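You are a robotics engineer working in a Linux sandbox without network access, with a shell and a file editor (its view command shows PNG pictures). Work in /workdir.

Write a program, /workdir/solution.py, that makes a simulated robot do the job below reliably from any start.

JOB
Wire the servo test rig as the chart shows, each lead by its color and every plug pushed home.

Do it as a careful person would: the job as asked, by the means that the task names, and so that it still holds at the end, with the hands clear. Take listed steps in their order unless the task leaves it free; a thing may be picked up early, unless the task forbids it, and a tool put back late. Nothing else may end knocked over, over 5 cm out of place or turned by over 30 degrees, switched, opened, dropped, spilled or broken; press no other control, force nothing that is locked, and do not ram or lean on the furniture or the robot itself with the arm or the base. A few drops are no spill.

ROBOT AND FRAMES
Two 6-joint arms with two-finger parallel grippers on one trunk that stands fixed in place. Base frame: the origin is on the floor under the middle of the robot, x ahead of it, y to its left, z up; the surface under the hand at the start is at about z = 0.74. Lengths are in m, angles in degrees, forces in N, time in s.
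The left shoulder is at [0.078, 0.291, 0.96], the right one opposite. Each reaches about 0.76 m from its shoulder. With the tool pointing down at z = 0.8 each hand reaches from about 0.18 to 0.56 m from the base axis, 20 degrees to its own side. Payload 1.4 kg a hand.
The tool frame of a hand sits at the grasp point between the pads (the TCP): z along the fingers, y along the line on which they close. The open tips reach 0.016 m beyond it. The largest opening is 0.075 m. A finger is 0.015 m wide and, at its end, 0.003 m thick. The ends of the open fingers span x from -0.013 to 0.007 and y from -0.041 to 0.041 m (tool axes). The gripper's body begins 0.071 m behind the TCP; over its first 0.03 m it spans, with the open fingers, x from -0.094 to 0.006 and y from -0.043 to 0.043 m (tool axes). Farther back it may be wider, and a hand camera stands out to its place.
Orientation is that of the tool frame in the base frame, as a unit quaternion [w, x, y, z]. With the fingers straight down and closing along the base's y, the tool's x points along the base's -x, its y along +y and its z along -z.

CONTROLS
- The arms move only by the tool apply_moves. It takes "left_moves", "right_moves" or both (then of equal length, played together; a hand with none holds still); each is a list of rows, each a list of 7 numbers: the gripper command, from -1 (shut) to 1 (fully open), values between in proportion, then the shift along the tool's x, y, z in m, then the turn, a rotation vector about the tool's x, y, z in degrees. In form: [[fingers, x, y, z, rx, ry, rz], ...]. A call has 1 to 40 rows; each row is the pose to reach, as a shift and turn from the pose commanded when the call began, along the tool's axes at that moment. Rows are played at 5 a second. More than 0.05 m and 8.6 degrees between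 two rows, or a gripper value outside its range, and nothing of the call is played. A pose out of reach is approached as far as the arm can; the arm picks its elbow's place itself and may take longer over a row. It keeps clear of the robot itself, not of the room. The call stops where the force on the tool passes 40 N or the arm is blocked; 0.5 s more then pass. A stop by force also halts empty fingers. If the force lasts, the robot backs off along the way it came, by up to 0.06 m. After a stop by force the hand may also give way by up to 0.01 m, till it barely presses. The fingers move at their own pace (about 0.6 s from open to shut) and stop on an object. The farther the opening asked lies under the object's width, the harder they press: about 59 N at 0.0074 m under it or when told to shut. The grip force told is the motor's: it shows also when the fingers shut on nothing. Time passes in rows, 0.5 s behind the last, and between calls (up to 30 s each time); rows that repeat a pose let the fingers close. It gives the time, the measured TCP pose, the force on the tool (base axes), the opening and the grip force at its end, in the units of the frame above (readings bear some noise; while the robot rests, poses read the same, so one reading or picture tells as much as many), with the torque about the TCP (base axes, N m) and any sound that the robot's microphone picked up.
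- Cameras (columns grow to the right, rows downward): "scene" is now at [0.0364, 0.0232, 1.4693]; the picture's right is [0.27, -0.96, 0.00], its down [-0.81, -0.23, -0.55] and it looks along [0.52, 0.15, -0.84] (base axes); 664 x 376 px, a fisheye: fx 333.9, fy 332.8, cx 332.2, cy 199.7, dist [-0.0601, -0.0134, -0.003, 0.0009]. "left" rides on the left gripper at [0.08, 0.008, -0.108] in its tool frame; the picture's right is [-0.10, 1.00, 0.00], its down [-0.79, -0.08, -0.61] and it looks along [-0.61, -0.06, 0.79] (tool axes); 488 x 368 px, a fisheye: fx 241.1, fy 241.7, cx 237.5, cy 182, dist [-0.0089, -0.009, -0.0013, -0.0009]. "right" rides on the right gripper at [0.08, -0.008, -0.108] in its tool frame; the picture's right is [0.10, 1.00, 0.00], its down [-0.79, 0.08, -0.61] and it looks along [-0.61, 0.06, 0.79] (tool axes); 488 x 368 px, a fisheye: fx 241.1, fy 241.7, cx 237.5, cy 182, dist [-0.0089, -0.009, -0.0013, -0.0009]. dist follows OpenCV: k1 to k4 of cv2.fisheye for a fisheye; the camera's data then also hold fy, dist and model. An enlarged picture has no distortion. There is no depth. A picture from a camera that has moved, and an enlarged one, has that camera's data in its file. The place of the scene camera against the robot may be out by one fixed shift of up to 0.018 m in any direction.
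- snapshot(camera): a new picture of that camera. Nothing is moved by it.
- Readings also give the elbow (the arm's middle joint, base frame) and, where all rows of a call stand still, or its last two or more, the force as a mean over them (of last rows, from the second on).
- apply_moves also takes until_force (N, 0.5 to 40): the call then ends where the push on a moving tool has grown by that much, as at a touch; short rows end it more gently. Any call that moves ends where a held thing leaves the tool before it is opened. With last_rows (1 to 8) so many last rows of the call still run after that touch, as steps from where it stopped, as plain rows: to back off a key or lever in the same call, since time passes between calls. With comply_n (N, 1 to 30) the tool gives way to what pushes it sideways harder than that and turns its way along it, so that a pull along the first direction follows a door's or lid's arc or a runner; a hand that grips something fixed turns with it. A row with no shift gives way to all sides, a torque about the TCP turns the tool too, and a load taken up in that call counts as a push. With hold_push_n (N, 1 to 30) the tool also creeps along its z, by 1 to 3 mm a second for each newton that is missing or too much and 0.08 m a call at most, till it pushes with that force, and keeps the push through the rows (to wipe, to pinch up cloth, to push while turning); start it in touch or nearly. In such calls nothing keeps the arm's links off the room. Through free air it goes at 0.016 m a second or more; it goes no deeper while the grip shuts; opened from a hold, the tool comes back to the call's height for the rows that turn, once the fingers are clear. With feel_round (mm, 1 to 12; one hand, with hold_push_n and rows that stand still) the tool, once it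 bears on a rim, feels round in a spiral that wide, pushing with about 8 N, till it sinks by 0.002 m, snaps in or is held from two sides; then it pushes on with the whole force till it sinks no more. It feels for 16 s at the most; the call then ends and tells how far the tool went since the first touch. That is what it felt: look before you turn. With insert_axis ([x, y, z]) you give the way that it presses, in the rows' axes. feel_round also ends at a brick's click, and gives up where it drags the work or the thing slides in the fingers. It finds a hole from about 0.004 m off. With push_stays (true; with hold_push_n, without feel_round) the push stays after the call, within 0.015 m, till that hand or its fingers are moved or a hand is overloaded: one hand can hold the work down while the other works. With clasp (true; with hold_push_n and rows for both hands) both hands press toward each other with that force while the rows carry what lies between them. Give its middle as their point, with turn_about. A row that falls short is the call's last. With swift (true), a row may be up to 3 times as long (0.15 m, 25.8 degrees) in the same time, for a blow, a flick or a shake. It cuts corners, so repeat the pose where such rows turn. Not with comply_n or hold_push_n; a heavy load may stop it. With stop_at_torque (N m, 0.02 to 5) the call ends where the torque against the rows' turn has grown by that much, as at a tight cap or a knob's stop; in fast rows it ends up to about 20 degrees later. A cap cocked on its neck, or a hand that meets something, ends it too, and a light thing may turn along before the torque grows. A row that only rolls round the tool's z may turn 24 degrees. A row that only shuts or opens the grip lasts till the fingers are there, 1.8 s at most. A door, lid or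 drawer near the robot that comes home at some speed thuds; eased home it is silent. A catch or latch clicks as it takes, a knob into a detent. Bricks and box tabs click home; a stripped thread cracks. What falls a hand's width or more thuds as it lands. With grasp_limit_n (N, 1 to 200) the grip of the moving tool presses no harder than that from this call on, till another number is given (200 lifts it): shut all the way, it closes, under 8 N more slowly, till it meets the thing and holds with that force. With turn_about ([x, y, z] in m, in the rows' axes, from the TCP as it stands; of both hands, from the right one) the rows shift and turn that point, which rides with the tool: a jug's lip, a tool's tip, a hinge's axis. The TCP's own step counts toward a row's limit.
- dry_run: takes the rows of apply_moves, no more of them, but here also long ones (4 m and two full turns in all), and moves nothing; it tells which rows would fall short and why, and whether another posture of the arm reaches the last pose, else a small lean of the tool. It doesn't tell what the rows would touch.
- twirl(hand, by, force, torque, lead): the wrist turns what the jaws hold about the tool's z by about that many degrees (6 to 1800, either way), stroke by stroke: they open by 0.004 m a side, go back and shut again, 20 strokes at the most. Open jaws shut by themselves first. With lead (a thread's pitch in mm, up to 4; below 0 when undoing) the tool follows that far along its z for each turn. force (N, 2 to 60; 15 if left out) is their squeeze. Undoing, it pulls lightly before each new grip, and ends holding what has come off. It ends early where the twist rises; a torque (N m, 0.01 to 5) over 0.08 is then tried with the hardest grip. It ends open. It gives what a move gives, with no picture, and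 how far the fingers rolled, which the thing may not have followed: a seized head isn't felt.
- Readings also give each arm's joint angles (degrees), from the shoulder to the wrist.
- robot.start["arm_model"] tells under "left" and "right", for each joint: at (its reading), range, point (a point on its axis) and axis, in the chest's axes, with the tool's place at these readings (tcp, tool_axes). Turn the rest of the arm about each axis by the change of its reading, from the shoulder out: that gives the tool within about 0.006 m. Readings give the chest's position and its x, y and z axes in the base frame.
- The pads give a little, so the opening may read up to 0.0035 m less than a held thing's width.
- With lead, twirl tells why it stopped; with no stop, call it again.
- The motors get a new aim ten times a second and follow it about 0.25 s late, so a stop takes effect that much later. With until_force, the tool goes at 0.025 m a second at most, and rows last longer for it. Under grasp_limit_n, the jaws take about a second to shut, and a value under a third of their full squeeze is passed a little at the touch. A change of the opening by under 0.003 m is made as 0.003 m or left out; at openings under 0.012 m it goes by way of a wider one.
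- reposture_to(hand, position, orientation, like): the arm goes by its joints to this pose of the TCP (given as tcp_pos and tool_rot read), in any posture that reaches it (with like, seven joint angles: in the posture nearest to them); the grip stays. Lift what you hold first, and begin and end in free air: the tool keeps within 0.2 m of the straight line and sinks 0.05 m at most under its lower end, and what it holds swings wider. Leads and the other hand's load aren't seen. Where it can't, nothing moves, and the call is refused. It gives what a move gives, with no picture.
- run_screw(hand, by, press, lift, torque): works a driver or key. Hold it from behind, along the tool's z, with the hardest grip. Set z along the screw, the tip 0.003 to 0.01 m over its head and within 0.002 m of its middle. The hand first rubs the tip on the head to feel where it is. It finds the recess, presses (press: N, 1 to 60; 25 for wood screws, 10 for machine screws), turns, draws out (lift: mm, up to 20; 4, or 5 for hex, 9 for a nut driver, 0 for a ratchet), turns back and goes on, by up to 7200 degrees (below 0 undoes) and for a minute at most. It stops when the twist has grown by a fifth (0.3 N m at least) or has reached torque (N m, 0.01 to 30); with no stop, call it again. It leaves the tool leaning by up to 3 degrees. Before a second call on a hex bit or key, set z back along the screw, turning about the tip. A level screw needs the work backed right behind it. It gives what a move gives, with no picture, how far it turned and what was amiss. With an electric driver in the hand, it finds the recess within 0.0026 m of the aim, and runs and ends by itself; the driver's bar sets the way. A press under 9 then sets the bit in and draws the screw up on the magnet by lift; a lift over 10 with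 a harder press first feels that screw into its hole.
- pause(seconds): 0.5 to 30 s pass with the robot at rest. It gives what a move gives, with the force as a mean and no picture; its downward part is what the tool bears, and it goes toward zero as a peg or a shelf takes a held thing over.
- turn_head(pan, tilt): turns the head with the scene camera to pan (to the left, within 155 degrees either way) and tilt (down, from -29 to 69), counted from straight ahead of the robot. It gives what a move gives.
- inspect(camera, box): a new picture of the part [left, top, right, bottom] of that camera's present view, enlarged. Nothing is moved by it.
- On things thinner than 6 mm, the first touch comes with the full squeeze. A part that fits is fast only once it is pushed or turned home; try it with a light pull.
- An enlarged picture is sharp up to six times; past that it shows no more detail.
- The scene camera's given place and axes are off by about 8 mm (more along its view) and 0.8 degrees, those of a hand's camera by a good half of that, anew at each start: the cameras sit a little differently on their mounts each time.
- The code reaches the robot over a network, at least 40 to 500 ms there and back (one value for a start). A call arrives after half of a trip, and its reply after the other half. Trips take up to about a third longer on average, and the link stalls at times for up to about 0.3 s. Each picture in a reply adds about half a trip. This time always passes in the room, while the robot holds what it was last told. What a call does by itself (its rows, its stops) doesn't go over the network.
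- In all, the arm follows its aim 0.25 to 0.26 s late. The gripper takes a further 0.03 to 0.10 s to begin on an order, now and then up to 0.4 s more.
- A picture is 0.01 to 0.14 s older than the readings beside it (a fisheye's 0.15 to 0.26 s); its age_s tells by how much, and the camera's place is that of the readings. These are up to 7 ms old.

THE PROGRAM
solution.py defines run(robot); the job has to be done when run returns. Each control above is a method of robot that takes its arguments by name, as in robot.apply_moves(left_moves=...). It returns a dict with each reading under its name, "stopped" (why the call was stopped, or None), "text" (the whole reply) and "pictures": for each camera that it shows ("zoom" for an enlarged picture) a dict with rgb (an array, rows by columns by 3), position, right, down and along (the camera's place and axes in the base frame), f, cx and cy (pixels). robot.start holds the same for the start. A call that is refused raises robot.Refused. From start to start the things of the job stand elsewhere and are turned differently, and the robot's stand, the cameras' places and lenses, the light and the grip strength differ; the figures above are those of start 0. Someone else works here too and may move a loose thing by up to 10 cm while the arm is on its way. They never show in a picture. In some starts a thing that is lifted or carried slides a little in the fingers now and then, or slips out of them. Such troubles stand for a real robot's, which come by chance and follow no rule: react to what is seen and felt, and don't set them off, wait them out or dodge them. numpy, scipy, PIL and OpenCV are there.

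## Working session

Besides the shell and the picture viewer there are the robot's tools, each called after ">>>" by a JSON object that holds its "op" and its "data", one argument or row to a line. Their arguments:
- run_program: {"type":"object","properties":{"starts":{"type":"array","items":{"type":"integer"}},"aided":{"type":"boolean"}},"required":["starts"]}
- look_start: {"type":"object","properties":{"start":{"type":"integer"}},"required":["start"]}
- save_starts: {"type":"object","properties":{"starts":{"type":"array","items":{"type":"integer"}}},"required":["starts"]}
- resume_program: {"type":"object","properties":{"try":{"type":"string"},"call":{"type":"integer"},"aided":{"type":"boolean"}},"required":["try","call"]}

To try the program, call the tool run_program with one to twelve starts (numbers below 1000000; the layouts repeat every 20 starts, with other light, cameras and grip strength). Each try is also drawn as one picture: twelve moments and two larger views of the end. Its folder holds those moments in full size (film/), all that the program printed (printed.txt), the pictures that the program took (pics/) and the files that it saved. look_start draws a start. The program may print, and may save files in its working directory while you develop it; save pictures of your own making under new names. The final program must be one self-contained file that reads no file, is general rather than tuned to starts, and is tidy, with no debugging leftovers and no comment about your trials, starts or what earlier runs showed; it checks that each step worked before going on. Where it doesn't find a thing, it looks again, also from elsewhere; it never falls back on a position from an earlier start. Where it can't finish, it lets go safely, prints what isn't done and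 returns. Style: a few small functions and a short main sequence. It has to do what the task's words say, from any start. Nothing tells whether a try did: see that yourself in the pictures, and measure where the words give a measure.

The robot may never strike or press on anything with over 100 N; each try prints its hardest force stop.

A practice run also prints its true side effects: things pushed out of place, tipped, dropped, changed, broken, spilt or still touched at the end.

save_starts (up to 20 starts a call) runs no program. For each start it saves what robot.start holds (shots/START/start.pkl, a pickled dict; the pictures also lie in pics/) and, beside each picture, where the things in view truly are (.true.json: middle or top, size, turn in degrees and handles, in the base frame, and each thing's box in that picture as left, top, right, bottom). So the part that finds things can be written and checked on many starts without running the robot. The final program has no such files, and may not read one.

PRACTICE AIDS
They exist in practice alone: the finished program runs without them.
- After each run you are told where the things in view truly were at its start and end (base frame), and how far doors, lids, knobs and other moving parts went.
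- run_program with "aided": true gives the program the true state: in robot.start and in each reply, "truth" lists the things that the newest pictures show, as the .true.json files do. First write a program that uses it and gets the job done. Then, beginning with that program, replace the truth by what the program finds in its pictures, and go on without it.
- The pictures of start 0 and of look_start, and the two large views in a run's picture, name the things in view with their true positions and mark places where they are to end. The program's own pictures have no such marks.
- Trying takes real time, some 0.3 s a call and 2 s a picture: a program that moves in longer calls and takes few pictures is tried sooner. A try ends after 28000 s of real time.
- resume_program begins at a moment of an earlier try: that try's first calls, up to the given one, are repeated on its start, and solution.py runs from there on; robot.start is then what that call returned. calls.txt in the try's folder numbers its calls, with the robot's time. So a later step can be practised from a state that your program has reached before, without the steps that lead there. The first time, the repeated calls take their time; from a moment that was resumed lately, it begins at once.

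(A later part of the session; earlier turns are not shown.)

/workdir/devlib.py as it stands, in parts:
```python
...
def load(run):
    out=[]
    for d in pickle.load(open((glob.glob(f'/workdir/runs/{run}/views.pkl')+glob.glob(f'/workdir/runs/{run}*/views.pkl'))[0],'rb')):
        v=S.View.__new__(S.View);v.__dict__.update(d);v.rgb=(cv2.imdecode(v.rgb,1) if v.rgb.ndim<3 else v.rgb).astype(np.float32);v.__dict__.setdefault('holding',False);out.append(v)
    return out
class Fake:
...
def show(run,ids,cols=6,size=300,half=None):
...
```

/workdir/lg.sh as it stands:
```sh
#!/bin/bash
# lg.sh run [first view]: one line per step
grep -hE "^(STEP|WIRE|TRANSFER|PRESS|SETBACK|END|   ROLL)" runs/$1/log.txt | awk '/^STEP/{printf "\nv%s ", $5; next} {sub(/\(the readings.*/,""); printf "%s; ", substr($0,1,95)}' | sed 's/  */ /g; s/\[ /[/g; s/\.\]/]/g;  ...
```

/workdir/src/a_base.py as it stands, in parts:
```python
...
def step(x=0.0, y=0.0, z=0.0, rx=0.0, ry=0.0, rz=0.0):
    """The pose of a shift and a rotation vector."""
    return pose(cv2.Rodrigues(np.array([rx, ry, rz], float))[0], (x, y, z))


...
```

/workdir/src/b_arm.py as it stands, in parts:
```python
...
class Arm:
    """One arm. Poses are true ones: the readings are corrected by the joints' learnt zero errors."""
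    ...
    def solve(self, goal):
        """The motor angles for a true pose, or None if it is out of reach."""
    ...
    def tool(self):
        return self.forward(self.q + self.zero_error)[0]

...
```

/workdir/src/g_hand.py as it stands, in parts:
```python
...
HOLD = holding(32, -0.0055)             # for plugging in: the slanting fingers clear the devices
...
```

```bash
cd /workdir && cat src/c_view.py src/d_cal.py src/e_plug.py
```

```text
# ---------------------------------------------------------------- pictures

def camera_pose(picture):
    axes = np.transpose([picture["right"], picture["down"], picture["along"]])
    return pose(Rotation.from_matrix(axes).as_matrix(), picture["position"])


class View:
    """An enlarged (undistorted) picture with its camera's pose."""

    def __init__(self, picture, camera, table):
        self.rgb = picture["rgb"].astype(np.float32)
        self.f, self.centre = picture["f"], np.array([picture["cx"], picture["cy"]])
        self.camera, self.table = camera, table

    def project(self, frame, points):
        p = transform(inv(self.camera) @ frame, points)
        return p[..., :2] / np.maximum(p[..., 2:], 1e-3) * self.f + self.centre

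    def sample(self, image, frame, points):
        """The image's values at these points; NaN outside of it."""
        uv = self.project(frame, points).reshape(len(points), -1, 2).astype(np.float32)
        values = cv2.remap(image, uv, None, cv2.INTER_LINEAR, borderValue=(np.nan,) * 4)
        return values.reshape(points.shape[:-1] + image.shape[2:])

    def outline(self, frame, solids):
        """How much of each pixel these convex solids cover."""
        mask = np.zeros(self.rgb.shape[:2], np.uint8)
        for corners in solids:
            hull = cv2.convexHull((self.project(frame, corners) * 16).clip(-1e6, 1e6).astype(np.int32))
            cv2.fillConvexPoly(mask, hull, 1, cv2.LINE_8, 4)
        return mask


def zoom(robot, name, camera, point, half_angle):
    """An enlarged picture round a point, from a camera with this pose."""
    lens = robot.start["pictures"][name]
    x, y, z = transform(inv(camera), point)
    ray = np.array([x, y]) * np.arctan2(np.hypot(x, y), z) / np.hypot(x, y)
    middle, half = ray * lens["f"] + (lens["cx"], lens["cy"]), np.radians(half_angle) * lens["f"]
    size = np.array(lens["rgb"].shape[1::-1])
    middle = np.clip(middle, half, size - half)
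    return robot.inspect(camera=name, box=[int(v) for v in (*middle - half, *middle + half)])["pictures"]["zoom"]


def table_colour(views, rig):
    x, y = grid(np.arange(-0.28, -0.04, 0.004), np.arange(-0.5, 0.5, 0.004))
    points = np.dstack([x, y, 0 * x + TABLE_Z - SOCKET_Z])
    return np.nanpercentile([view.sample(view.rgb, rig, points) for view in views], 60, axis=(0, 1, 2))


def finger_solids(width):
    """Both fingers as convex pieces in the tool's frame."""
    rings = [[(x, y, z) for x in (front, FINGER_BACK) for y in (width / 2, width / 2 + thick)]
             for z, front, thick in FINGER]
    return [np.array(a + b) * (1, side, 1) for a, b in zip(rings, rings[1:]) for side in (1, -1)]


# ---------------------------------------------------------------- finding the rig

def rig_edges():
    """Short pieces of the plates' and holes' outlines: middle, way from light to dark, half length, socket."""
    pieces = []
    for socket, (y, hole) in enumerate(zip(SOCKET_Y, HOLES)):
        for axis in (0, 1):
            along, half = np.eye(3)[2 - axis], PLATE[1 - axis] / 2 - 0.001
            for out in (np.eye(3)[1 + axis], -np.eye(3)[1 + axis]):
                pieces += [((0, y, 0) + out * PLATE[axis] + along * s, out, half, socket) for s in (-half, half)]
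                pieces.append(((0, y, 0) + out * hole[axis], -out,
                               0.0007 if hole == BARREL else hole[1 - axis] - 0.001, socket))
    return [np.array(column) for column in zip(*pieces)]


EDGES = rig_edges()


def match_plates(view, rig, guesses, reach, hidden=None):
    """Slide the pattern of plates over the picture; gives the best of the guesses, shifted to fit."""
    n = int(reach * 1000)
    z, y = grid(np.arange(-14 - n, 15 + n) / 1000, np.arange(-360 - n, 361 + n) / 1000)
    pattern = np.zeros(y.shape, np.float32)
    for middle, hole in zip(SOCKET_Y, HOLES):
        for (w, h), value in ((np.add(PLATE, 0.003), -1), (PLATE, 1), (hole, -1)):
            pattern[(abs(y - middle) < w) & (abs(z) < h)] = value
    pattern[pattern > 0] = (pattern < 0).sum() / (pattern > 0).sum()
    light = np.log(view.rgb.min(2) + 12)
    if hidden is not None:
        light[hidden > 0] = np.nan
    best = (-np.inf, rig)
    for guess in guesses:
        front = view.sample(light, rig @ guess, np.dstack([0 * y, y, z]))
        known = np.isfinite(front).astype(np.float32)
        front = np.nan_to_num(front)
        front = np.clip(front - cv2.blur(front, (15, 15)) / (cv2.blur(known, (15, 15)) + 1e-3), -0.25, 0.25)
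        score = cv2.matchTemplate(front * known, pattern[n:-n, n:-n], cv2.TM_CCORR)
        _, top, _, (col, row) = cv2.minMaxLoc(score)
        if top > best[0]:
            best = (top, rig @ guess @ step(0, (col - n) / 1000, (row - n) / 1000))
    return best[1]


def find_edges(view, rig, reach, hidden):
    """For each piece of outline: whether it shows, and how far off it lies."""
    middle, out, half, socket = EDGES
    across = np.arange(-reach - 0.0006, reach + 0.00061, 0.0001)
    along = np.cross(out, (1, 0, 0))[:, None] * half[:, None, None] * np.linspace(-1, 1, 9)[:, None]
    points = (middle[:, None] + out[:, None] * across[:, None])[:, :, None] + along[:, None]
    rgb = view.sample(view.rgb, rig, points)
    light = np.where(np.isin(socket, (STOP_IN, STOP_OUT))[:, None, None], rgb[..., 2], rgb[..., 0])
    seen = np.isfinite(light).all((1, 2))
    if hidden is not None:
        seen &= view.sample(hidden.astype(np.float32), rig, points[:, len(across) // 2]).sum(1) == 0
    light = np.nan_to_num(light)
    fall = -7.5 * gaussian_filter1d(light, 3, axis=1, order=1) / (light.max((1, 2), keepdims=True) + 12)
    fall = np.sort(fall, axis=2)[:, :, :7].mean(2)
    peak = fall[:, 6:-6].argmax(1) + 6
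    before, top, after = (fall[np.arange(len(fall)), peak + k] for k in (-1, 0, 1))
    offset = across[peak] + 0.00005 * (before - after) / np.minimum(before - 2 * top + after, -1e-9)
    return seen & (top > 0.03) & (top >= before) & (top >= after), offset


def fit_rig(view, rig, doubt, reaches, hidden=None):
    """The rig's pose that fits the plates' edges, and the number of edges that agree with it.
    doubt: how far off the given pose may be, in metres and radians."""
    middle, out = EDGES[:2]
    pivot = step(y=np.clip((inv(rig) @ view.camera)[1, 3], -0.34, 0.34))
    spread = np.r_[np.repeat(doubt, 3), 0.0002]

    def moved(x):
        return rig @ pivot @ step(*x[:6]) @ inv(pivot)

    def misses(x):
        back = inv(moved(x))
        eye = transform(back, view.camera[:3, 3])
        rays = transform(back, found) - eye
        return ((eye - rays * eye[0] / rays[:, :1] - middle[seen]) * out[seen]).sum(1) - x[6]

    x = np.zeros(7)
    for reach in reaches:
        seen, offset = find_edges(view, moved(x), reach, hidden)
        found = transform(moved(x), (middle + out * offset[:, None])[seen])
        x = minimised(lambda v: softened(np.r_[misses(v) * 5 / reach, v / spread]), x, spread)
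    dev_print('   rig fit', view.n, (abs(misses(x)) < reach / 3).sum(), seen.sum(), 'med %.3f bias %.2f' % (np.median([*abs(misses(x)), 0]) * 1000, x[6] * 1000), x[:6] * U)  # DEV
    return moved(x), int((abs(misses(x)) < reach / 3).sum())


def sight_rig(view, rig, reach, hidden, least):
    """The rig's pose in a hand camera's view, sought so far round the given one; None if too few edges show."""
    pivot = step(y=(inv(rig) @ view.camera)[1, 3])
    guesses = [pivot @ step(x=x, rx=roll) @ inv(pivot)
               for x in np.arange(-reach, reach + 0.001, 0.005) for roll in np.linspace(-3, 3, 7) * reach]
    rig = match_plates(view, rig, guesses, reach + 0.005, hidden)
    rig, count = fit_rig(view, rig, (reach / 2, 2 * reach), (0.004, 0.003, 0.002, 0.001, 0.001), hidden)
    return rig if count >= least else None


def locate_rig(view):
    """The rig's pose in the scene camera's view, starting from the blue motor controller."""
    x, y = grid(np.arange(0.4, 0.75, 0.002), np.arange(-0.35, 0.55, 0.002))
    top = np.nan_to_num(view.sample(view.rgb, np.eye(4), np.dstack([x, y, 0 * x + SOCKET_Z + 0.025])))
    blue = np.float32((top[..., 2] > 1.5 * top[..., 0] + 5) & (top[..., 2] > 1.15 * top[..., 1]))
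    _, _, _, (col, row) = cv2.minMaxLoc(cv2.GaussianBlur(cv2.blur(blue, (80, 35)), (0, 0), 3))
    rig = step(x[row, col] - 0.025, y[row, col] - SOCKET_Y[MOTOR_SENSOR], SOCKET_Z)
    ray = rig[:3, 3] - view.camera[:3, 3]
    guesses = [step(*ray * share, rz=turn) for share in np.arange(-0.04, 0.041, 0.008)
               for turn in np.radians(np.arange(-10, 10.1, 0.5))]
    rig, count = fit_rig(view, match_plates(view, rig, guesses, 0.035), (0.02, 0.015), (0.005, 0.004, 0.003, 0.002))
    return rig if count >= 50 else None


# ---------------------------------------------------------------- calibration

def find_fingertips(arm, views):
    """Correct the camera's place on the hand by where the ends of the two dark fingers show."""
    (z0, front0, thick0), (z1, front1, thick1) = FINGER[:2]
    corners = np.array([(FINGER_BACK, thick1, z1), (FINGER_BACK, thick0, z0), (FINGER_BACK, 0, z0),
                        (front0, 0, z0), (front1, 0, z1)]) + (0, views[0].width / 2, 0)
    rim, out = [], []
    for side, k, share in product((1, -1), range(4), np.linspace(0.15, 0.85, 6)):
        a, b = corners[k:k + 2] * (1, side, 1)
        rim.append(a + share * (b - a))
        normal = side * np.cross(rim[-1] - arm.mount[:3, 3], b - a)
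        out.append(normal / norm(normal))
    lights = [np.log(cv2.GaussianBlur(view.rgb[..., 0], (0, 0), 0.8) + 8) for view in views]
    shift = np.zeros(3)
    for reach, pitch, probe in ((0.02, 0.0015, 0.001), (0.003, 0.0005, 0.0005), (0.001, 0.0002, 0.0003)):
        shifts = shift + lattice(np.eye(4), (reach,) * 3, pitch)
        pairs = np.r_[rim + probe * np.array(out), rim - probe * np.array(out)] - shifts[:, None]
        contrast = np.mean([np.subtract(*np.split(view.sample(light, view.tool, pairs), 2, axis=1)).clip(-0.2, 0.6)
                            for view, light in zip(views, lights)], axis=0)
        shift = shifts[np.nan_to_num(contrast).mean(1).argmax()]
    dev_print('   mount shift', shift * 1000, np.nanmax(contrast.mean(1)))  # DEV
    arm.mount = step(*shift) @ arm.mount


def learn_errors(arms, sightings, rig):
    """The joints' zero errors and the rig's pose that explain all sightings of the rig."""
    def unpack(x):
        return step(x[0], x[1], SOCKET_Z, rz=x[2]), dict(zip(arms, x[3:].reshape(-1, 6)))

    def misses(x):
        place, zero = unpack(x)
        out = [x[3:] / np.tile(np.radians([0.7, 0.7, 0.7, 2.5, 2.5, 2.5]), len(arms))]
        for arm, q, seen in sightings:
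            pivot = step(y=inv(seen)[1, 3])
            camera = arm.forward(q + zero[arm])[0] @ arm.mount
            out.append(as_step(inv(place @ pivot) @ camera @ seen @ pivot) / np.repeat([0.001, 0.01], 3))
        return np.concatenate(out)

    first = np.r_[rig[:2, 3], heading(rig), np.concatenate([arm.zero_error for arm in arms])]
    result = least_squares(misses, first, loss="soft_l1", max_nfev=20)
    rig, zero = unpack(result.x)
    for arm in arms:
        arm.zero_error = zero[arm]
    if len(sightings) > 6: dev_print('   learnt', rig[:3, 3] * 1000, np.degrees(heading(rig)), np.degrees(result.x[3:]).round(1), '\n', result.fun[6 * len(arms):].reshape(-1, 6).round(1))  # DEV
    return rig


def calibrate(arms, rig):
    """Let each hand look at the rig from several sides; gives the rig's pose as the arms find it."""
    sightings = []
    for arm, side in zip(arms, (1, -1)):
        views, inner, outer = [], side * 0.06, np.clip(rig[1, 3] + side * 0.25, -0.3, 0.4)
        for x, y, z, turn, lean in ((-0.12, outer, 0.06, 0, 25), (-0.13, outer, 0.05, 0.4, 15),
                                    (-0.13, outer, 0.05, -0.4, 15), (-0.19, inner, 0.08, 0, 18),
                                    (-0.12, inner, 0.05, 0, 28)):
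            goal = step(rig[0, 3] + x, y, SOCKET_Z + z, rz=turn) @ leaning(lean)
            arm.move(*([] if views else [step(z=0.08) @ goal]), goal)
            views.append(arm.look(arm.tool[:3, 3], 36))
        arm.move(step(z=0.08) @ goal)
        arm.park()
        find_fingertips(arm, views)
        for view in views:
            view.camera = arm.forward(view.q + arm.zero_error)[0] @ arm.mount
            view.tool = view.camera @ inv(arm.mount)
            hidden = cv2.dilate(view.outline(view.tool, finger_solids(view.width)), np.ones((7, 7)))
            seen = sight_rig(view, rig, 0.02 if arm.zero_error.any() else 0.04, hidden, 12)
            if seen is not None:
                sightings.append((arm, view.q, inv(view.camera) @ seen))
                rig = learn_errors(arms, sightings, rig)
        arm.table = table_colour(views, rig)
    return rig


# ---------------------------------------------------------------- finding plugs

HUES = {name: np.array(hue) / norm(hue) for name, hue in dict(
    red=(0.84, 0.36, 0.41), orange=(0.81, 0.54, 0.25), white=(0.46, 0.55, 0.70), blue=(0.19, 0.40, 0.89),
    green=(0.30, 0.79, 0.53), yellow=(0.64, 0.67, 0.34), table=(1, 1, 1)).items()}


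def likeness(rgb, table, colour):
    """From 0 to 1, how much each pixel has a lead's colour; colours are taken against the table's."""
    relative = (rgb + 1) / table
    level = norm(relative, axis=-1)
    off = {name: norm(relative / level[..., None] - hue, axis=-1) for name, hue in HUES.items()}
    margin = np.min([off[name] for name in off if name != colour], axis=0) - off[colour]
    dimmest = 1.1 if colour == "white" else 0.2
    return np.float32(np.clip(0.5 + margin / 0.12, 0, 1) * np.clip(2 * level / dimmest - 1.5, 0, 1))


def layers(view, colour):
    """What plugs are sought in: the likeness to their colour, then the picture with its shadows lifted."""
    rgb = cv2.GaussianBlur(view.rgb, (0, 0), 0.8)
    return np.dstack([likeness(rgb, view.table, colour), np.sqrt(rgb + 4)])


@cache
def plug_lines(colour):
    """A plug as rounded lines: the body's edges, then the sleeve. Gives points, directions, radii."""
    half = np.array([BODY_LENGTH, BODY_WIDTH[colour], BODY_HEIGHT]) / 2 - ROUNDING
    lines = []
    for axis, count in enumerate((6, 7, 4)):
        for signs in ((1, 1), (1, -1), (-1, 1), (-1, -1)):
            for share in np.linspace(-1, 1, 2 * count + 1)[1::2]:
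                lines.append((np.insert(np.float64(signs), axis, share) * half, np.eye(3)[axis], ROUNDING))
    for share in (0.3, 0.5, 0.7, 0.85):
        point = np.array([-BODY_LENGTH / 2 - share * SLEEVE_LENGTH, 0, 0])
        radius = np.interp(share, (0, 1), SLEEVE_RADII)
        lines += [(point, np.eye(3)[0] * way, radius) for way in (1, -1)]
    return [np.array(column) for column in zip(*lines)]


def plug_outline(view, plug, colour):
    """The lines that bound the plug in this view, with their outward normals, in the plug's frame."""
    point, along, radius = plug_lines(colour)
    eye = transform(inv(plug), view.camera[:3, 3])
    out = np.cross(along, point - eye)
    out /= norm(out, axis=1, keepdims=True)
    body = radius == ROUNDING
    out[body & ((out * point).sum(1) < 0)] *= -1
    bounds = (out @ point[body].T).max(1) < (out * point).sum(1) + 1e-6
    uv = view.project(plug, point + out * (radius[:, None] + 0.0005))
    cable = view.project(plug, [(-BODY_LENGTH / 2 - s, 0, 0) for s in np.linspace(0, 0.025, 11)])
    sleeve = norm(uv[:, None] - cable, axis=2).min(1) < 0.0045 * view.f / norm(eye)
    hull = cv2.convexHull(view.project(plug, point[body]).astype(np.float32))
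    apart = np.array([-cv2.pointPolygonTest(hull, tuple(p), True) for p in uv]) > 0.0025 * view.f / norm(eye)
    keep = np.where(body, bounds & ~sleeve, apart)
    return point[keep], along[keep], radius[keep], out[keep]


def match_plug(view, image, colour, guesses, shifts, probe):
    """The best of these poses, each under all shifts, and how well its outline parts plug from ground."""
    best = (guesses[0], -1)
    for guess in guesses:
        point, _, radius, out = plug_outline(view, guess, colour)
        rim = point + out * radius[:, None]
        pairs = transform(guess, np.r_[rim - probe * out, rim + probe * out]) + shifts[:, None]
        contrast = np.nan_to_num(np.subtract(*np.split(view.sample(image, np.eye(4), pairs), 2, axis=1)))
        parted = 0.6 * contrast[..., 0] + 0.4 * np.tanh(norm(contrast[..., 1:], axis=2) / 2)
        score = np.average(parted, axis=1, weights=1 + (radius != ROUNDING))
        if score.max() > best[1]:
            best = (step(*shifts[score.argmax()]) @ guess, score.max())
    return best


def fit_plug(view, image, colour, plug, prior, doubt, reaches=(0.0015, 0.001, 0.0007)):
    """The plug's pose that fits the edges round this one, and the share of its outline that shows.
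    doubt: how far it may lie from the prior pose, along and about the prior's axes."""
    spread, eye = np.array(doubt), view.camera[:3, 3]

    def misses(x):
        back = inv(prior @ step(*x))
        normal = np.cross(along, transform(back, found) - transform(back, eye))
        normal *= np.sign((normal * out).sum(1, keepdims=True)) / norm(normal, axis=1, keepdims=True)
        return ((transform(back, eye) - point) * normal).sum(1) - radius

    x = as_step(inv(prior) @ plug)
    for reach in reaches:
        point, along, radius, out = plug_outline(view, plug, colour)
        across = np.arange(-reach - 0.001, reach + 0.00101, 0.0001)
        points = point[:, None] + out[:, None] * (radius[:, None] + across)[..., None]
        strip = points[:, :, None] + along[:, None, None] * np.linspace(-0.001, 0.001, 5)[:, None]
        like = np.nan_to_num(view.sample(image, plug, strip)[..., 0]).mean(2)
        light = np.nan_to_num(view.sample(view.rgb, plug, strip)).mean(2)
        slope = norm(gaussian_filter1d(light, 2.5, axis=1, order=1), axis=2)[:, 10:-10]
        level = gaussian_filter1d(norm(light, axis=2), 6, axis=1)[:, 10:-10] + 10
        edge = slope / level * np.maximum(like[:, 3:-17] - like[:, 17:-3] + 0.4, 0)
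        peak = edge.argmax(1)
        seen = (edge.max(1) > 0.005) & (peak > 0) & (peak < edge.shape[1] - 1)
        peak = (slope * (abs(np.arange(slope.shape[1]) - peak[:, None]) <= 4)).argmax(1)
        found = transform(plug, points[np.arange(len(peak)), peak + 10][seen])
        point, along, radius, out = point[seen], along[seen], radius[seen], out[seen]
        x = minimised(lambda v: softened(np.r_[misses(v) * 4 / reach, v / spread]), x, spread)
        plug = prior @ step(*x)
    view.dev = dict(found=found, miss=misses(x), x=x, radius=radius, point=point, out=out)  # DEV
    return plug, (abs(misses(x)) < reach / 2).sum() / len(seen)


def rough_plug(view, image, colour, plug, reach, turn):
    """The plug moved along the table, and turned by so many degrees at most, to where it matches best."""
    guesses = [step(*plug[:3, 3], rz=a) @ step(*-plug[:3, 3]) @ plug for a in np.radians(np.arange(-turn, turn + 1, 6))]
    shifts = lattice(step(rz=heading(plug)), (reach, reach, 0), reach / 15)
    return match_plug(view, image, colour, guesses, shifts, reach / 15 + 0.0005)[0]


def fine_plug(view, image, colour, rough, slants, slack):
    """The fit to the best of these rolls and pitches of a rough pose, and its merit from 0 to 1."""
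    guesses = [rough @ step(rz=turn) @ step(ry=pitch) @ step(rx=roll)
               for roll, pitch in np.radians(list(slants)) for turn in (-0.06, 0, 0.06)]
    shifts = lattice(step(rz=heading(rough)), (0.004, 0.003, 0.003), 0.001)
    guess, score = match_plug(view, image, colour, guesses, shifts, 0.001)
    prior = pose(guess[:3, :3], (*guess[:2, 3], rough[2, 3]))
    plug, share = fit_plug(view, image, colour, guess, prior, (0.005, 0.005, 0.002, slack, slack, 0.05))
    dev_plug(view, colour, plug, 'find%.2f' % slack, score, share)  # DEV
    return (score + share) / 2 - slack - 20 * max(rough[2, 3] - plug[2, 3] - 0.004, 0), plug


def find_plug(view, colour, plug):
    """The pose of a plug near this one, seen from above. It may lie aslant on a cable, or on its side."""
    image = layers(view, colour)
    rough = rough_plug(view, image, colour, plug, 0.03, 24)
    rolls = range(-45, 46, 15) if BODY_WIDTH[colour] == BODY_HEIGHT else range(-75, 91, 15)
    merit, plug = max(fine_plug(view, image, colour, rough, [(0, 0)], 0.02),
                      fine_plug(view, image, colour, step(z=0.002) @ rough, product(rolls, range(-14, 15, 7)), 0.1),
                      key=lambda fit: fit[0])
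    dev_plug(view, colour, plug, 'chosen', merit, 0)  # DEV
    if merit < 0.52:
        raise Setback(f"the {colour} plug is not where it was")
    return plug


def refind_plug(view, colour, plug, height):
    """The pose of a plug that was found here just now, seen from close by."""
    image = layers(view, colour)
    rough = rough_plug(view, image, colour, step(z=height - plug[2, 3]) @ plug, 0.008, 6)
    merit, plug = fine_plug(view, image, colour, rough, [(0, 0)], 0.02)
    if merit < 0.35:
        raise Setback(f"the {colour} plug has moved")
    return plug


def held_edges(view, colour, plug, rise):
    """How sharp a held plug's front and rear outlines are, if they lie so far above this pose's."""
    def strip(image, way, columns):
        corner = way * np.array([BODY_LENGTH / 2 - ROUNDING, 0, BODY_HEIGHT / 2 - ROUNDING])
        x, _, z = transform(inv(plug), view.camera[:3, 3]) - corner
        up = np.array([z, 0, -x]) / np.hypot(x, z)
        points = corner + (way * ROUNDING + rise)[:, None, None] * up + np.outer(columns, (0, 1, 0))
        return np.nan_to_num(view.sample(image, plug, points)).mean(1)

    def sharpness(way, columns):
        light = strip(view.rgb, way, columns)
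        return norm(gaussian_filter1d(light, 2, axis=0, order=1), axis=1) / (norm(light, axis=1) + 30)

    front = sharpness(1, np.linspace(-0.004, 0.004, 17))
    like, beside = likeness(view.rgb, view.table, colour), BODY_WIDTH[colour] / 2 - np.linspace(0.002, 0.0035, 7)
    rear = [sharpness(-1, columns) * gaussian_filter1d(strip(like, -1, columns), 8, order=1) for columns in (beside, -beside)]
    return np.maximum([front - gaussian_filter1d(front, 10), 20 * np.max(rear, axis=0)], 0.002)


def find_hold(views, colour, hold):
    """The tool's pose in the frame of the plug that it holds. The plug's edges are those that all views share."""
    rise, heel = np.arange(-0.009, 0.009, 0.0001), step(-BODY_LENGTH / 2, 0, -BODY_HEIGHT / 2)
    edges = np.prod([held_edges(view, colour, view.tool @ inv(hold), rise) for view in views], axis=0)
    front, rear = rise[np.argmax(edges * np.exp(-(rise / 0.006) ** 2), axis=1)]
    x, _, z = (hold @ inv(views[0].tool) @ views[0].camera)[:3, 3]
    slide = step(*np.array([z, 0, -x]) * rear / np.hypot(x, z)) @ heel @ step(ry=(rear - front) / 0.023) @ inv(heel)
    for view in views: view.dev = dict(found=[]); dev_plug(view, colour, view.tool @ inv(hold) @ slide, 'hold', front * 1000, rear * 1000)  # DEV
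    return inv(slide) @ hold
```

```bash
cd /workdir && cat devlib.py; ls runs/021_start10 runs/021_start10/film | head -40; ./lg.sh 021_start10; ./lg.sh 021_start11; ./lg.sh 021_start12
```

```text
import pickle,sys,cv2,numpy as np,glob
sys.path.insert(0,'/workdir')
import solution as S
from solution import *
np.set_printoptions(precision=2,suppress=True,linewidth=200)
def load(run):
    out=[]
    for d in pickle.load(open((glob.glob(f'/workdir/runs/{run}/views.pkl')+glob.glob(f'/workdir/runs/{run}*/views.pkl'))[0],'rb')):
        v=S.View.__new__(S.View);v.__dict__.update(d);v.rgb=(cv2.imdecode(v.rgb,1) if v.rgb.ndim<3 else v.rgb).astype(np.float32);v.__dict__.setdefault('holding',False);out.append(v)
    return out
class Fake:
    def __init__(s,k): s.start=pickle.load(open(f'/workdir/shots/{k}/start.pkl','rb'))
def save(ims,cols,name='a'):
    h=max(i.shape[0] for i in ims);w=max(i.shape[1] for i in ims)
    W=np.zeros((h*((len(ims)+cols-1)//cols),w*cols,3),np.uint8)
    for k,i in enumerate(ims):
        i=np.nan_to_num(i).clip(0,255).astype(np.uint8)
        if i.ndim==2:i=np.dstack([i]*3)
        W[k//cols*h:k//cols*h+i.shape[0],k%cols*w:k%cols*w+i.shape[1]]=i
    cv2.imwrite(f'/workdir/tmp/{name}.png',W[...,::-1])
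S.dev_print=lambda *a:None
def overlay(v,plug,colour,size=300,half=None):
    im=np.ascontiguousarray((255*(v.rgb/255)**0.7).astype(np.uint8))
    c=v.project(plug,[(-0.004,0,0)])[0]; h=half or 0.032*v.f/norm(plug[:3,3]-v.camera[:3,3])
    s=size/(2*h); M=np.array([[s,0,size/2-s*c[0]],[0,s,size/2-s*c[1]]])
    im=cv2.warpAffine(im,M,(size,size))
    p,a,r,o=plug_outline(v,plug,colour)
    for uv in v.project(plug,p+o*r[:,None]): cv2.circle(im,tuple(int(t) for t in (M@[*uv,1])*16),20,(255,0,255),-1,cv2.LINE_AA,4)
    if hasattr(v,'dev') and len(v.dev['found']):
        for uv in v.project(np.eye(4),v.dev['found']): cv2.circle(im,tuple(int(t) for t in (M@[*uv,1])*16),12,(0,255,255),-1,cv2.LINE_AA,4)
    return im[::-1,::-1] if hasattr(v,'side') else im
def table_colour0(V,side):
    v=[v for v in V if getattr(v,'side',None)==side][0]
    return np.median(v.rgb[:150].reshape(-1,3),axis=0)
def truth_plug(v,colour):
    ts=[t for t in v.truth if t['name']==colour+' plug']
    t=min(ts,key=lambda t:norm(v.tool[:2,3]-t['centre'][:2]))
    return step(*t['centre'],rz=np.radians(t['yaw']+90))@step(x=(SLEEVE_LENGTH-PIN_LENGTH[colour])/2)
def shifts2(r,s):
    x,y=grid(np.arange(-r,r+1e-9,s),np.arange(-r,r+1e-9,s)); return np.c_[x.ravel(),y.ravel(),0*x.ravel()]
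def show(run,ids,cols=6,size=300,half=None):
    V=load(run); ims=[]
    for i in ids:
        v=V[i]
        if hasattr(v,'plug'):
            src=v.rgb
            if hasattr(v,'seen'):
                src=v.rgb.copy()
                for uv in v.project(v.seen,EDGES[0]):
                    if 0<=uv[0]<src.shape[1] and 0<=uv[1]<src.shape[0]: src[int(uv[1]+.5)-0:int(uv[1]+.5)+1,int(uv[0]+.5):int(uv[0]+.5)+1]=(255,0,0)
            keep=v.rgb; v.rgb=src; im=overlay(v,v.plug,v.colour,size,half).copy(); v.rgb=keep
        else:
            im=cv2.resize((255*(v.rgb/255)**0.7).astype(np.uint8),(size,size),interpolation=cv2.INTER_AREA)
            if hasattr(v,'side'): im=im[::-1,::-1].copy()
        cv2.putText(im,str(i),(3,14),0,0.5,(0,255,255),1); ims.append(im)
    save(ims,cols)
runs/021_start10:
appr.pkl
calls.txt
film
film.png
log.txt
pics
printed.txt
solution.py
views.pkl

runs/021_start10/film:
00_0s.png
01_58s.png
02_130s.png
03_203s.png
04_284s.png
05_444s.png
06_612s.png
07_946s.png
08_1119s.png
09_1320s.png
10_1634s.png
11_1873s.png

v11 W green [-71 -165] >8 right b23; 
v25 PRESS green 8 right; !! does not snap home; 
v34 PRESS green 8 right; !! does not snap home; 
v42 W green [-71 -250] >9 right b16; !! the fingers do not get round the green plug; 
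v50 W green [-71 -250] >9 right b16; 
v63 T blue [-57 373] >[-105 460] 1 left 0; 
v70 T blue [-50 315] >[-105 400] 1 left 0; 
v77 W red [-129 198] >1 left b3; 
v92 W red [-31 277] >0 left b12; 
v105 T white [-195 -358] >[-105 -460] 1 right 1; 
v112 T white [-132 -310] >[-105 -400] 1 right 0; 
v118 T yellow [-75 106] >[-125 -260] -28 left 0; 
v124 W orange [-81 -9] >2 left b-4; 
v138 W orange [-158 21] >4 left b-24; 
v152 W blue [-103 397] >7 left b-40; !! out of reach; 
v160 W blue [-134 -115] >7 right b28; 
v176 W blue [-160 21] >6 right b35; 
v190 PRESS blue 6 left; !! the fingers do not get round the blue plug; 
v200 W blue [-29 -36] >6 left b-34; 
v214 T yellow [-109 -235] >[-125 -340] 87 right 3; 
v221 T white [-100 -399] >[-105 140] 29 right 0; 
v229 W white [-101 136] >3 left b-14; 
v242 W white [-154 -27] >5 left b-29; 
v256 W yellow [-172 -230] >11 right b1; 
v278 T yellow [-105 -217] >[-125 -280] -56 right 3; !! does not sit right in the fingers; 
v286 T yellow [-110 -222] >[-125 -280] -56 right 3; !! does not sit right in the fingers; 
v292 T yellow [-109 -222] >[-125 -280] -56 right 3; 
v301 T yellow [-126 -291] >[-165 -260] 1 right 4; 
v307 T yellow [-104 -268] >[-145 -280] -56 right 3; !! is not where it was; 
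v311 T yellow [-104 -268] >[-145 -260] -56 right 3; !! is not where it was; 
v315 T yellow [-104 -268] >[-145 -260] -56 right 3; !! is not where it was; 
v319 T yellow [-104 -268] >[-145 -260] -56 right 3; !! is not where it was; 
v323 T yellow [-104 -268] >[-145 -260] -56 right 3; !! is not where it was; 
v327 T yellow [-104 -268] >[-145 -300] -56 right 3; !! is not where it was; 
v331 T yellow [-104 -268] >[-145 -280] -56 right 3; !! is not where it was; 
v335 T yellow [-104 -268] >[-145 -260] -56 right 3; !! is not where it was; END t 1873.1; 


v11 W green [-98 -216] >9 right b31; 
v25 W green [-87 -119] >8 left b-31; 
v39 T blue [-104 328] >[-145 440] 0 left 0; 
v45 W red [-51 214] >0 left b28; 
v59 W red [-94 195] >1 left b20; 
v72 T yellow [-55 101] >[-85 400] 0 left 0; 
v78 T yellow [-114 236] >[-105 320] 0 left 0; 
v84 W orange [-148 9] >2 left b15; 
v97 W orange [-155 76] >4 left b-6; 
v110 T white [-207 -268] >[-105 140] 0 left 1; 
v116 W white [-105 142] >3 left b5; 
v130 W white [-150 -3] >5 left b-12; 
v144 W blue [-149 397] >7 left b-26; 
v157 T blue [-200 -11] >[-125 -40] 0 right 0; 
v164 W blue [-103 -29] >6 left b-18; 
v178 T yellow [-98 315] >[-125 -340] 0 left 0; 
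v184 W yellow [-139 -334] >10 right b26; ROLL 0.8; !! does not sit right in the fingers; 
v191 T yellow [-319 -322] >[-125 -280] -29 right 5; !! is not where it was; 
v195 T yellow [-319 -322] >[-125 -280] -29 right 5; !! is not where it was; 
v199 W yellow [-145 -329] >10 right b26; ROLL -1.0; !! does not sit right in the fingers; 
v207 T yellow [-148 -341] >[-105 -280] 0 right 1; ROLL 1.0; !! does not sit right in the fingers; 
v214 T yellow [-319 -322] >[-125 -280] -29 right 5; !! is not where it was; 
v218 T yellow [-150 -334] >[-105 -280] 0 right 0; ROLL -1.0; !! does not sit right in the fingers; 
v224 T yellow [-159 -344] >[-105 -340] 0 right 1; ROLL 1.0; !! does not sit right in the fingers; 
v230 T yellow [-319 -325] >[-125 -280] -29 right 5; !! is not where it was; 
v234 T yellow [-319 -325] >[-125 -280] -29 right 5; !! is not where it was; 
v238 W yellow [-162 -339] >11 right b19; !! out of reach; 
v242 T yellow [-319 -325] >[-125 -280] -29 right 5; !! is not where it was; 
v246 W yellow [-162 -339] >11 right b19; ROLL -1.0; !! does not sit right in the fingers; 
v252 W yellow [-163 -350] >10 left b-40; ROLL -1.0; !! does not sit right in the fingers; 
v258 W yellow [-173 -354] >10 left b-40; !! out of reach; END t 1318.4; 


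v11 W green [-85 -215] >9 right b30; 
v25 W green [-87 -141] >8 right b36; 
v40 T blue [-66 345] >[-105 460] 0 left 0; 
v46 T blue [-81 284] >[-105 400] 0 left 0; 
v52 W red [-66 202] >0 left b25; 
v65 W red [-109 172] >1 left b16; 
v78 T yellow [-141 91] >[-85 -200] 0 left 1; 
v84 W orange [-96 -42] >2 left b10; 
v101 W orange [-133 96] >4 left b-14; 
v114 W white [-75 -298] >3 left b-2; 
v127 W white [-74 -118] >5 left b-21; !! the fingers do not get round the white plug; 
v137 W white [-75 -119] >5 left b-21; ROLL 1.0; !! does not sit right in the fingers; 
v143 T white [-68 -122] >[-85 20] 0 left 0; ROLL 1.0; !! does not sit right in the fingers; 
v149 !! no hand can move the green plug; 
v152 !! no hand can move the green plug; 
v155 !! no hand can move the green plug; 
v158 !! no hand can move the red plug; 
v161 !! no hand can move the green plug; 
v164 T yellow [-73 -107] >[-105 -320] 0 left 0; !! out of reach; 
v167 PRESS red 1 left; !! does not snap home; 
v175 PRESS orange 2 left; !! does not snap home; 
v183 PRESS red 1 left; !! does not snap home; 
v191 PRESS orange 2 left; !! does not snap home; 
v199 W green [-35 -126] >8 left b-39; 
v212 T yellow [-86 -140] >[-105 -320] 0 left 0; 
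v218 W yellow [-94 -316] >11 right b15; 
v240 !! no hand can move the yellow plug; 
v243 !! no hand can move the yellow plug; END t 1364.8; 
```

View /workdir/runs/021_start12/film.png

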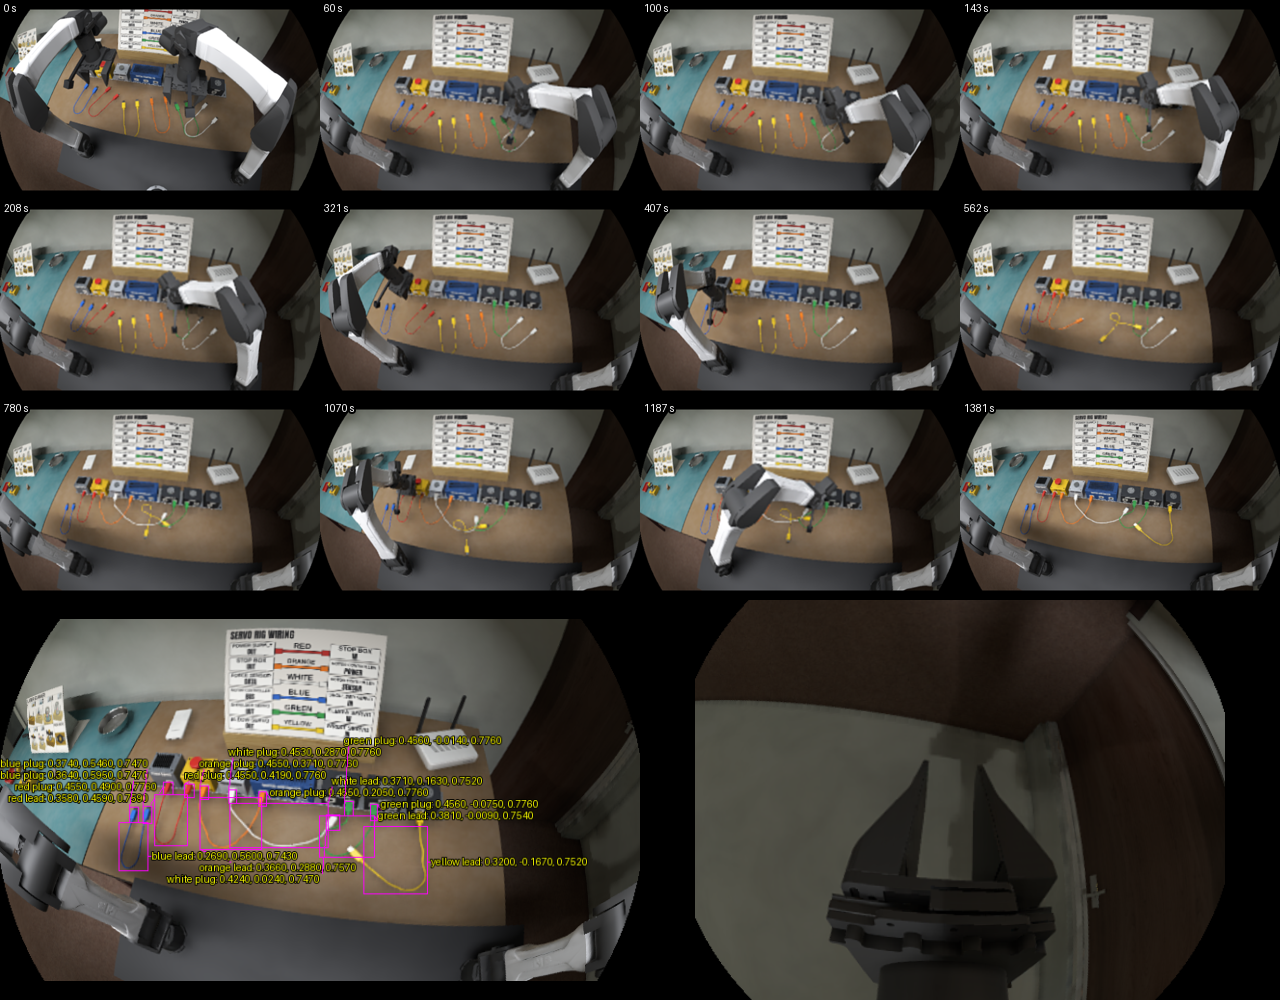

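```bash
cd /workdir && awk '/^STEP/{p=($5>=124 && $5<=152)} p' runs/021_start12/log.txt | grep -v "rig fit\|find0" | cut -c1-220 | head -120
```

```text
STEP t 709.9 view 127 wired [0, 1, 2, 3, 4, 8, 9]
   red seats [0.96 0.96] []
   orange seats [0.92 0.98] []
   white seats [0.76 0.33] [(0.82, -74, -118, -22)]
   blue seats [0.24 0.18] [(0.94, -97, 399, 7), (0.92, -107, 448, 8)]
   green seats [0.94 0.91] []
   yellow seats [0.19 0.18] [(0.96, -176, -47, 176), (0.92, -103, -141, -113), (0.62, -85, -64, 97)]
WIRE white [ -74. -118.] -> 5 left bearing -21
   chosen #130 white score 0.77 share 0.00 [389.07  24.82 750.73] [90.25 -2.96] -23.1
   pick miss 0 [-4.86 -4.63 12.81 -0.82  1.91 -5.46]
   pick miss 4 [-7.31 -1.56  3.81  0.97  5.3   7.06]
   pick miss 5 [14.14  1.84 -2.28 -0.97 -2.71 -4.22]
   pick miss 6 [ -2.96  -2.23  -2.45  -0.08 -11.19  -0.07]
   pick miss 8 [ 5.03  1.97 -2.43 -0.01  0.21  0.07]
   pick miss 11 [-9.97  1.58 -1.1   0.07 -5.89 -0.66]
SETBACK white the fingers do not get round the white plug
STEP t 780.1 view 137 wired [0, 1, 2, 3, 4, 8, 9]
   red seats [0.95 0.96] []
   orange seats [0.92 0.98] []
   white seats [0.76 0.33] [(0.89, -75, -119, -19)]
   blue seats [0.25 0.17] [(0.93, -97, 399, 7), (0.92, -107, 448, 8)]
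   green seats [0.96 0.91] []
   yellow seats [0.19 0.18] [(0.97, -175, -47, 176), (0.85, -117, -133, -120), (0.68, -91, -65, 90)]
WIRE white [ -75. -119.] -> 5 left bearing -21
   chosen #140 white score 0.85 share 0.00 [388.32  22.71 753.81] [86.06  0.69] -21.6
   pick miss 0 [-3.95 -2.14  7.77  0.07 -2.84 -0.07]
   pick miss 1 [-1.4   0.4  -0.86  0.14  0.32 -0.16]
   width 0.013
   ROLL 1.0
SETBACK white the white plug does not sit right in the fingers
STEP t 817.3 view 143 wired [0, 1, 2, 3, 4, 8, 9]
   red seats [0.96 0.96] []
   orange seats [0.92 0.98] []
   white seats [0.76 0.34] [(0.9, -68, -122, -26)]
   blue seats [0.27 0.18] [(0.94, -97, 399, 7), (0.92, -107, 448, 8)]
   green seats [0.96 0.92] []
   yellow seats [0.19 0.19] [(0.96, -172, -49, 176), (0.94, -112, -133, -120), (0.69, -86, -66, 90)]
TRANSFER white [ -68. -122.] -> [-85.  20.] 0 left 0
   chosen #146 white score 0.85 share 0.00 [396.59  19.82 754.33] [78.48 -2.35] -25.4
   pick miss 0 [ 0.89 -0.35  7.22 -0.09 -3.03  0.51]
   pick miss 1 [-0.32 -2.21 -0.22  0.09 -0.93  0.06]
   width 0.0128
   ROLL 1.0
   !! left 854.8 ['heard: pop', 'stopped (left hand): the force on the tool passed its limit at 40 N (the readings are from after the stop); the commanded pose is now the measured one']
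SETBACK white the white plug does not sit right in the fingers
STEP t 854.8 view 149 wired [0, 1, 2, 3, 4, 8, 9]
   red seats [0.66 0.03] []
   orange seats [0.04 0.96] []
   white seats [0.05 0.28] []
   blue seats [0.13 0.15] [(0.93, -97, 399, 7), (0.9, -107, 448, 8)]
   green seats [0.36 0.92] [(0.93, -16, -161, -64)]
   yellow seats [0.19 0.19] [(0.96, -159, -54, -154), (0.89, -73, -107, -94), (0.6, -64, -34, 75)]
SETBACK green no hand can move the green plug
STEP t 854.8 view 152 wired [0, 4, 9]
   red seats [0.65 0.04] []
   orange seats [0.03 0.96] []
   white seats [0.04 0.27] []
   blue seats [0.14 0.16] [(0.94, -97, 399, 7), (0.91, -107, 448, 8)]
   green seats [0.37 0.92] [(0.93, -16, -161, -64)]
   yellow seats [0.2  0.18] [(0.97, -159, -54, -157), (0.89, -73, -107, -94), (0.61, -64, -34, 75)]
SETBACK green no hand can move the green plug
```

```bash
cd /workdir && cat > tmp/s.py <<'E'
from devlib import *
show('021_start12',[125,141,144,146,147,148,149,150,151,164,165,166],cols=4,size=400)
E
./py tmp/s.py; grep -n "" runs/021_start12/calls.txt | awk -F'[ :]' '1' | grep -n "85[0-9]\.\|86[0-9]\." | cut -c1-200 | head -30
```

```text
395:395:395 851.6 s apply_moves
396:396:396 853.0 s apply_moves
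397:397:397 854.8 s reposture_to
398:398:398 855.1 s inspect
399:399:399 855.6 s inspect
400:400:400 856.0 s inspect
```

View /workdir/tmp/a.png

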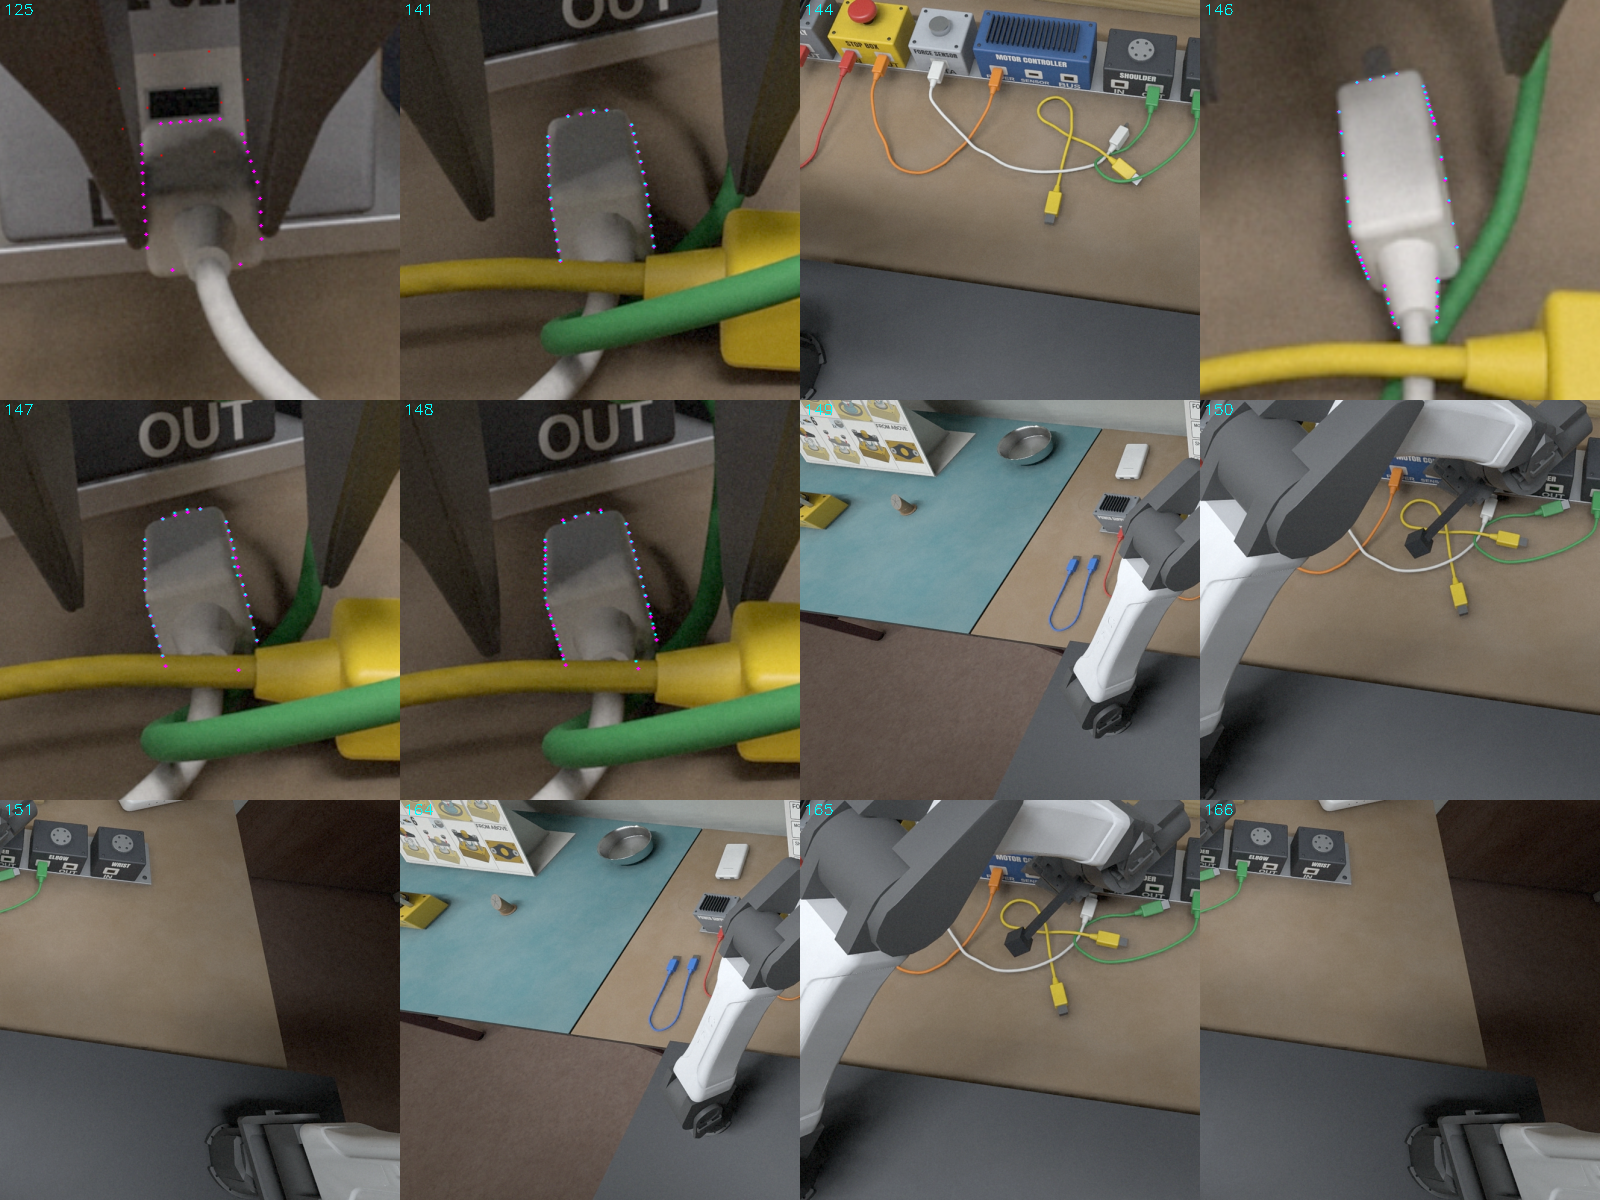

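```bash
cd /workdir && sed -n 384,398p runs/021_start12/calls.txt; ls runs/021_start12/pics | wc -l; cat > tmp/s.py <<'E'
from devlib import *
V=load('021_start12')
v=V[148]
a=Arm(Fake(12),'left'); a.zero_error=v.zero
print(np.degrees(v.q), v.tool[:3,3], v.rig[:3,3], np.degrees(a.limits))
hold=HOLD
for roll in (1,):
    goal = step(z=0.012) @ v.tool @ inv(hold) @ step(rx=roll) @ hold
    for g in (goal, step(z=0.04) @ goal @ step(z=-0.01), step(z=0.14) @ goal @ step(z=-0.01)@step(ry=-0.2)):
        q=a.solve(g); print(g[:3,3], None if q is None else np.degrees(q))
E
./py tmp/s.py
```

```text
384 818.1 s inspect
385 818.6 s inspect
386 832.8 s apply_moves
387 834.8 s apply_moves
388 835.1 s inspect
389 839.5 s apply_moves
390 842.2 s apply_moves
391 842.5 s inspect
392 845.6 s apply_moves
393 845.9 s inspect
394 847.9 s apply_moves
395 851.6 s apply_moves
396 853.0 s apply_moves
397 854.8 s reposture_to
398 855.1 s inspect
498
[ 42.44  34.25 116.83  -1.83  99.33  13.65] [0.38 0.03 0.77] [0.47 0.14 0.78] [[-144.  169.]
 [ -84.  114.]
 [  22.  169.]
 [ -82.   84.]
 [  12.  168.]
 [-114.  114.]]
[0.38 0.01 0.77] [ 61.48  59.21  84.93  33.39 153.43  15.62]
[0.37 0.01 0.82] None
[0.37 0.01 0.92] None
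```

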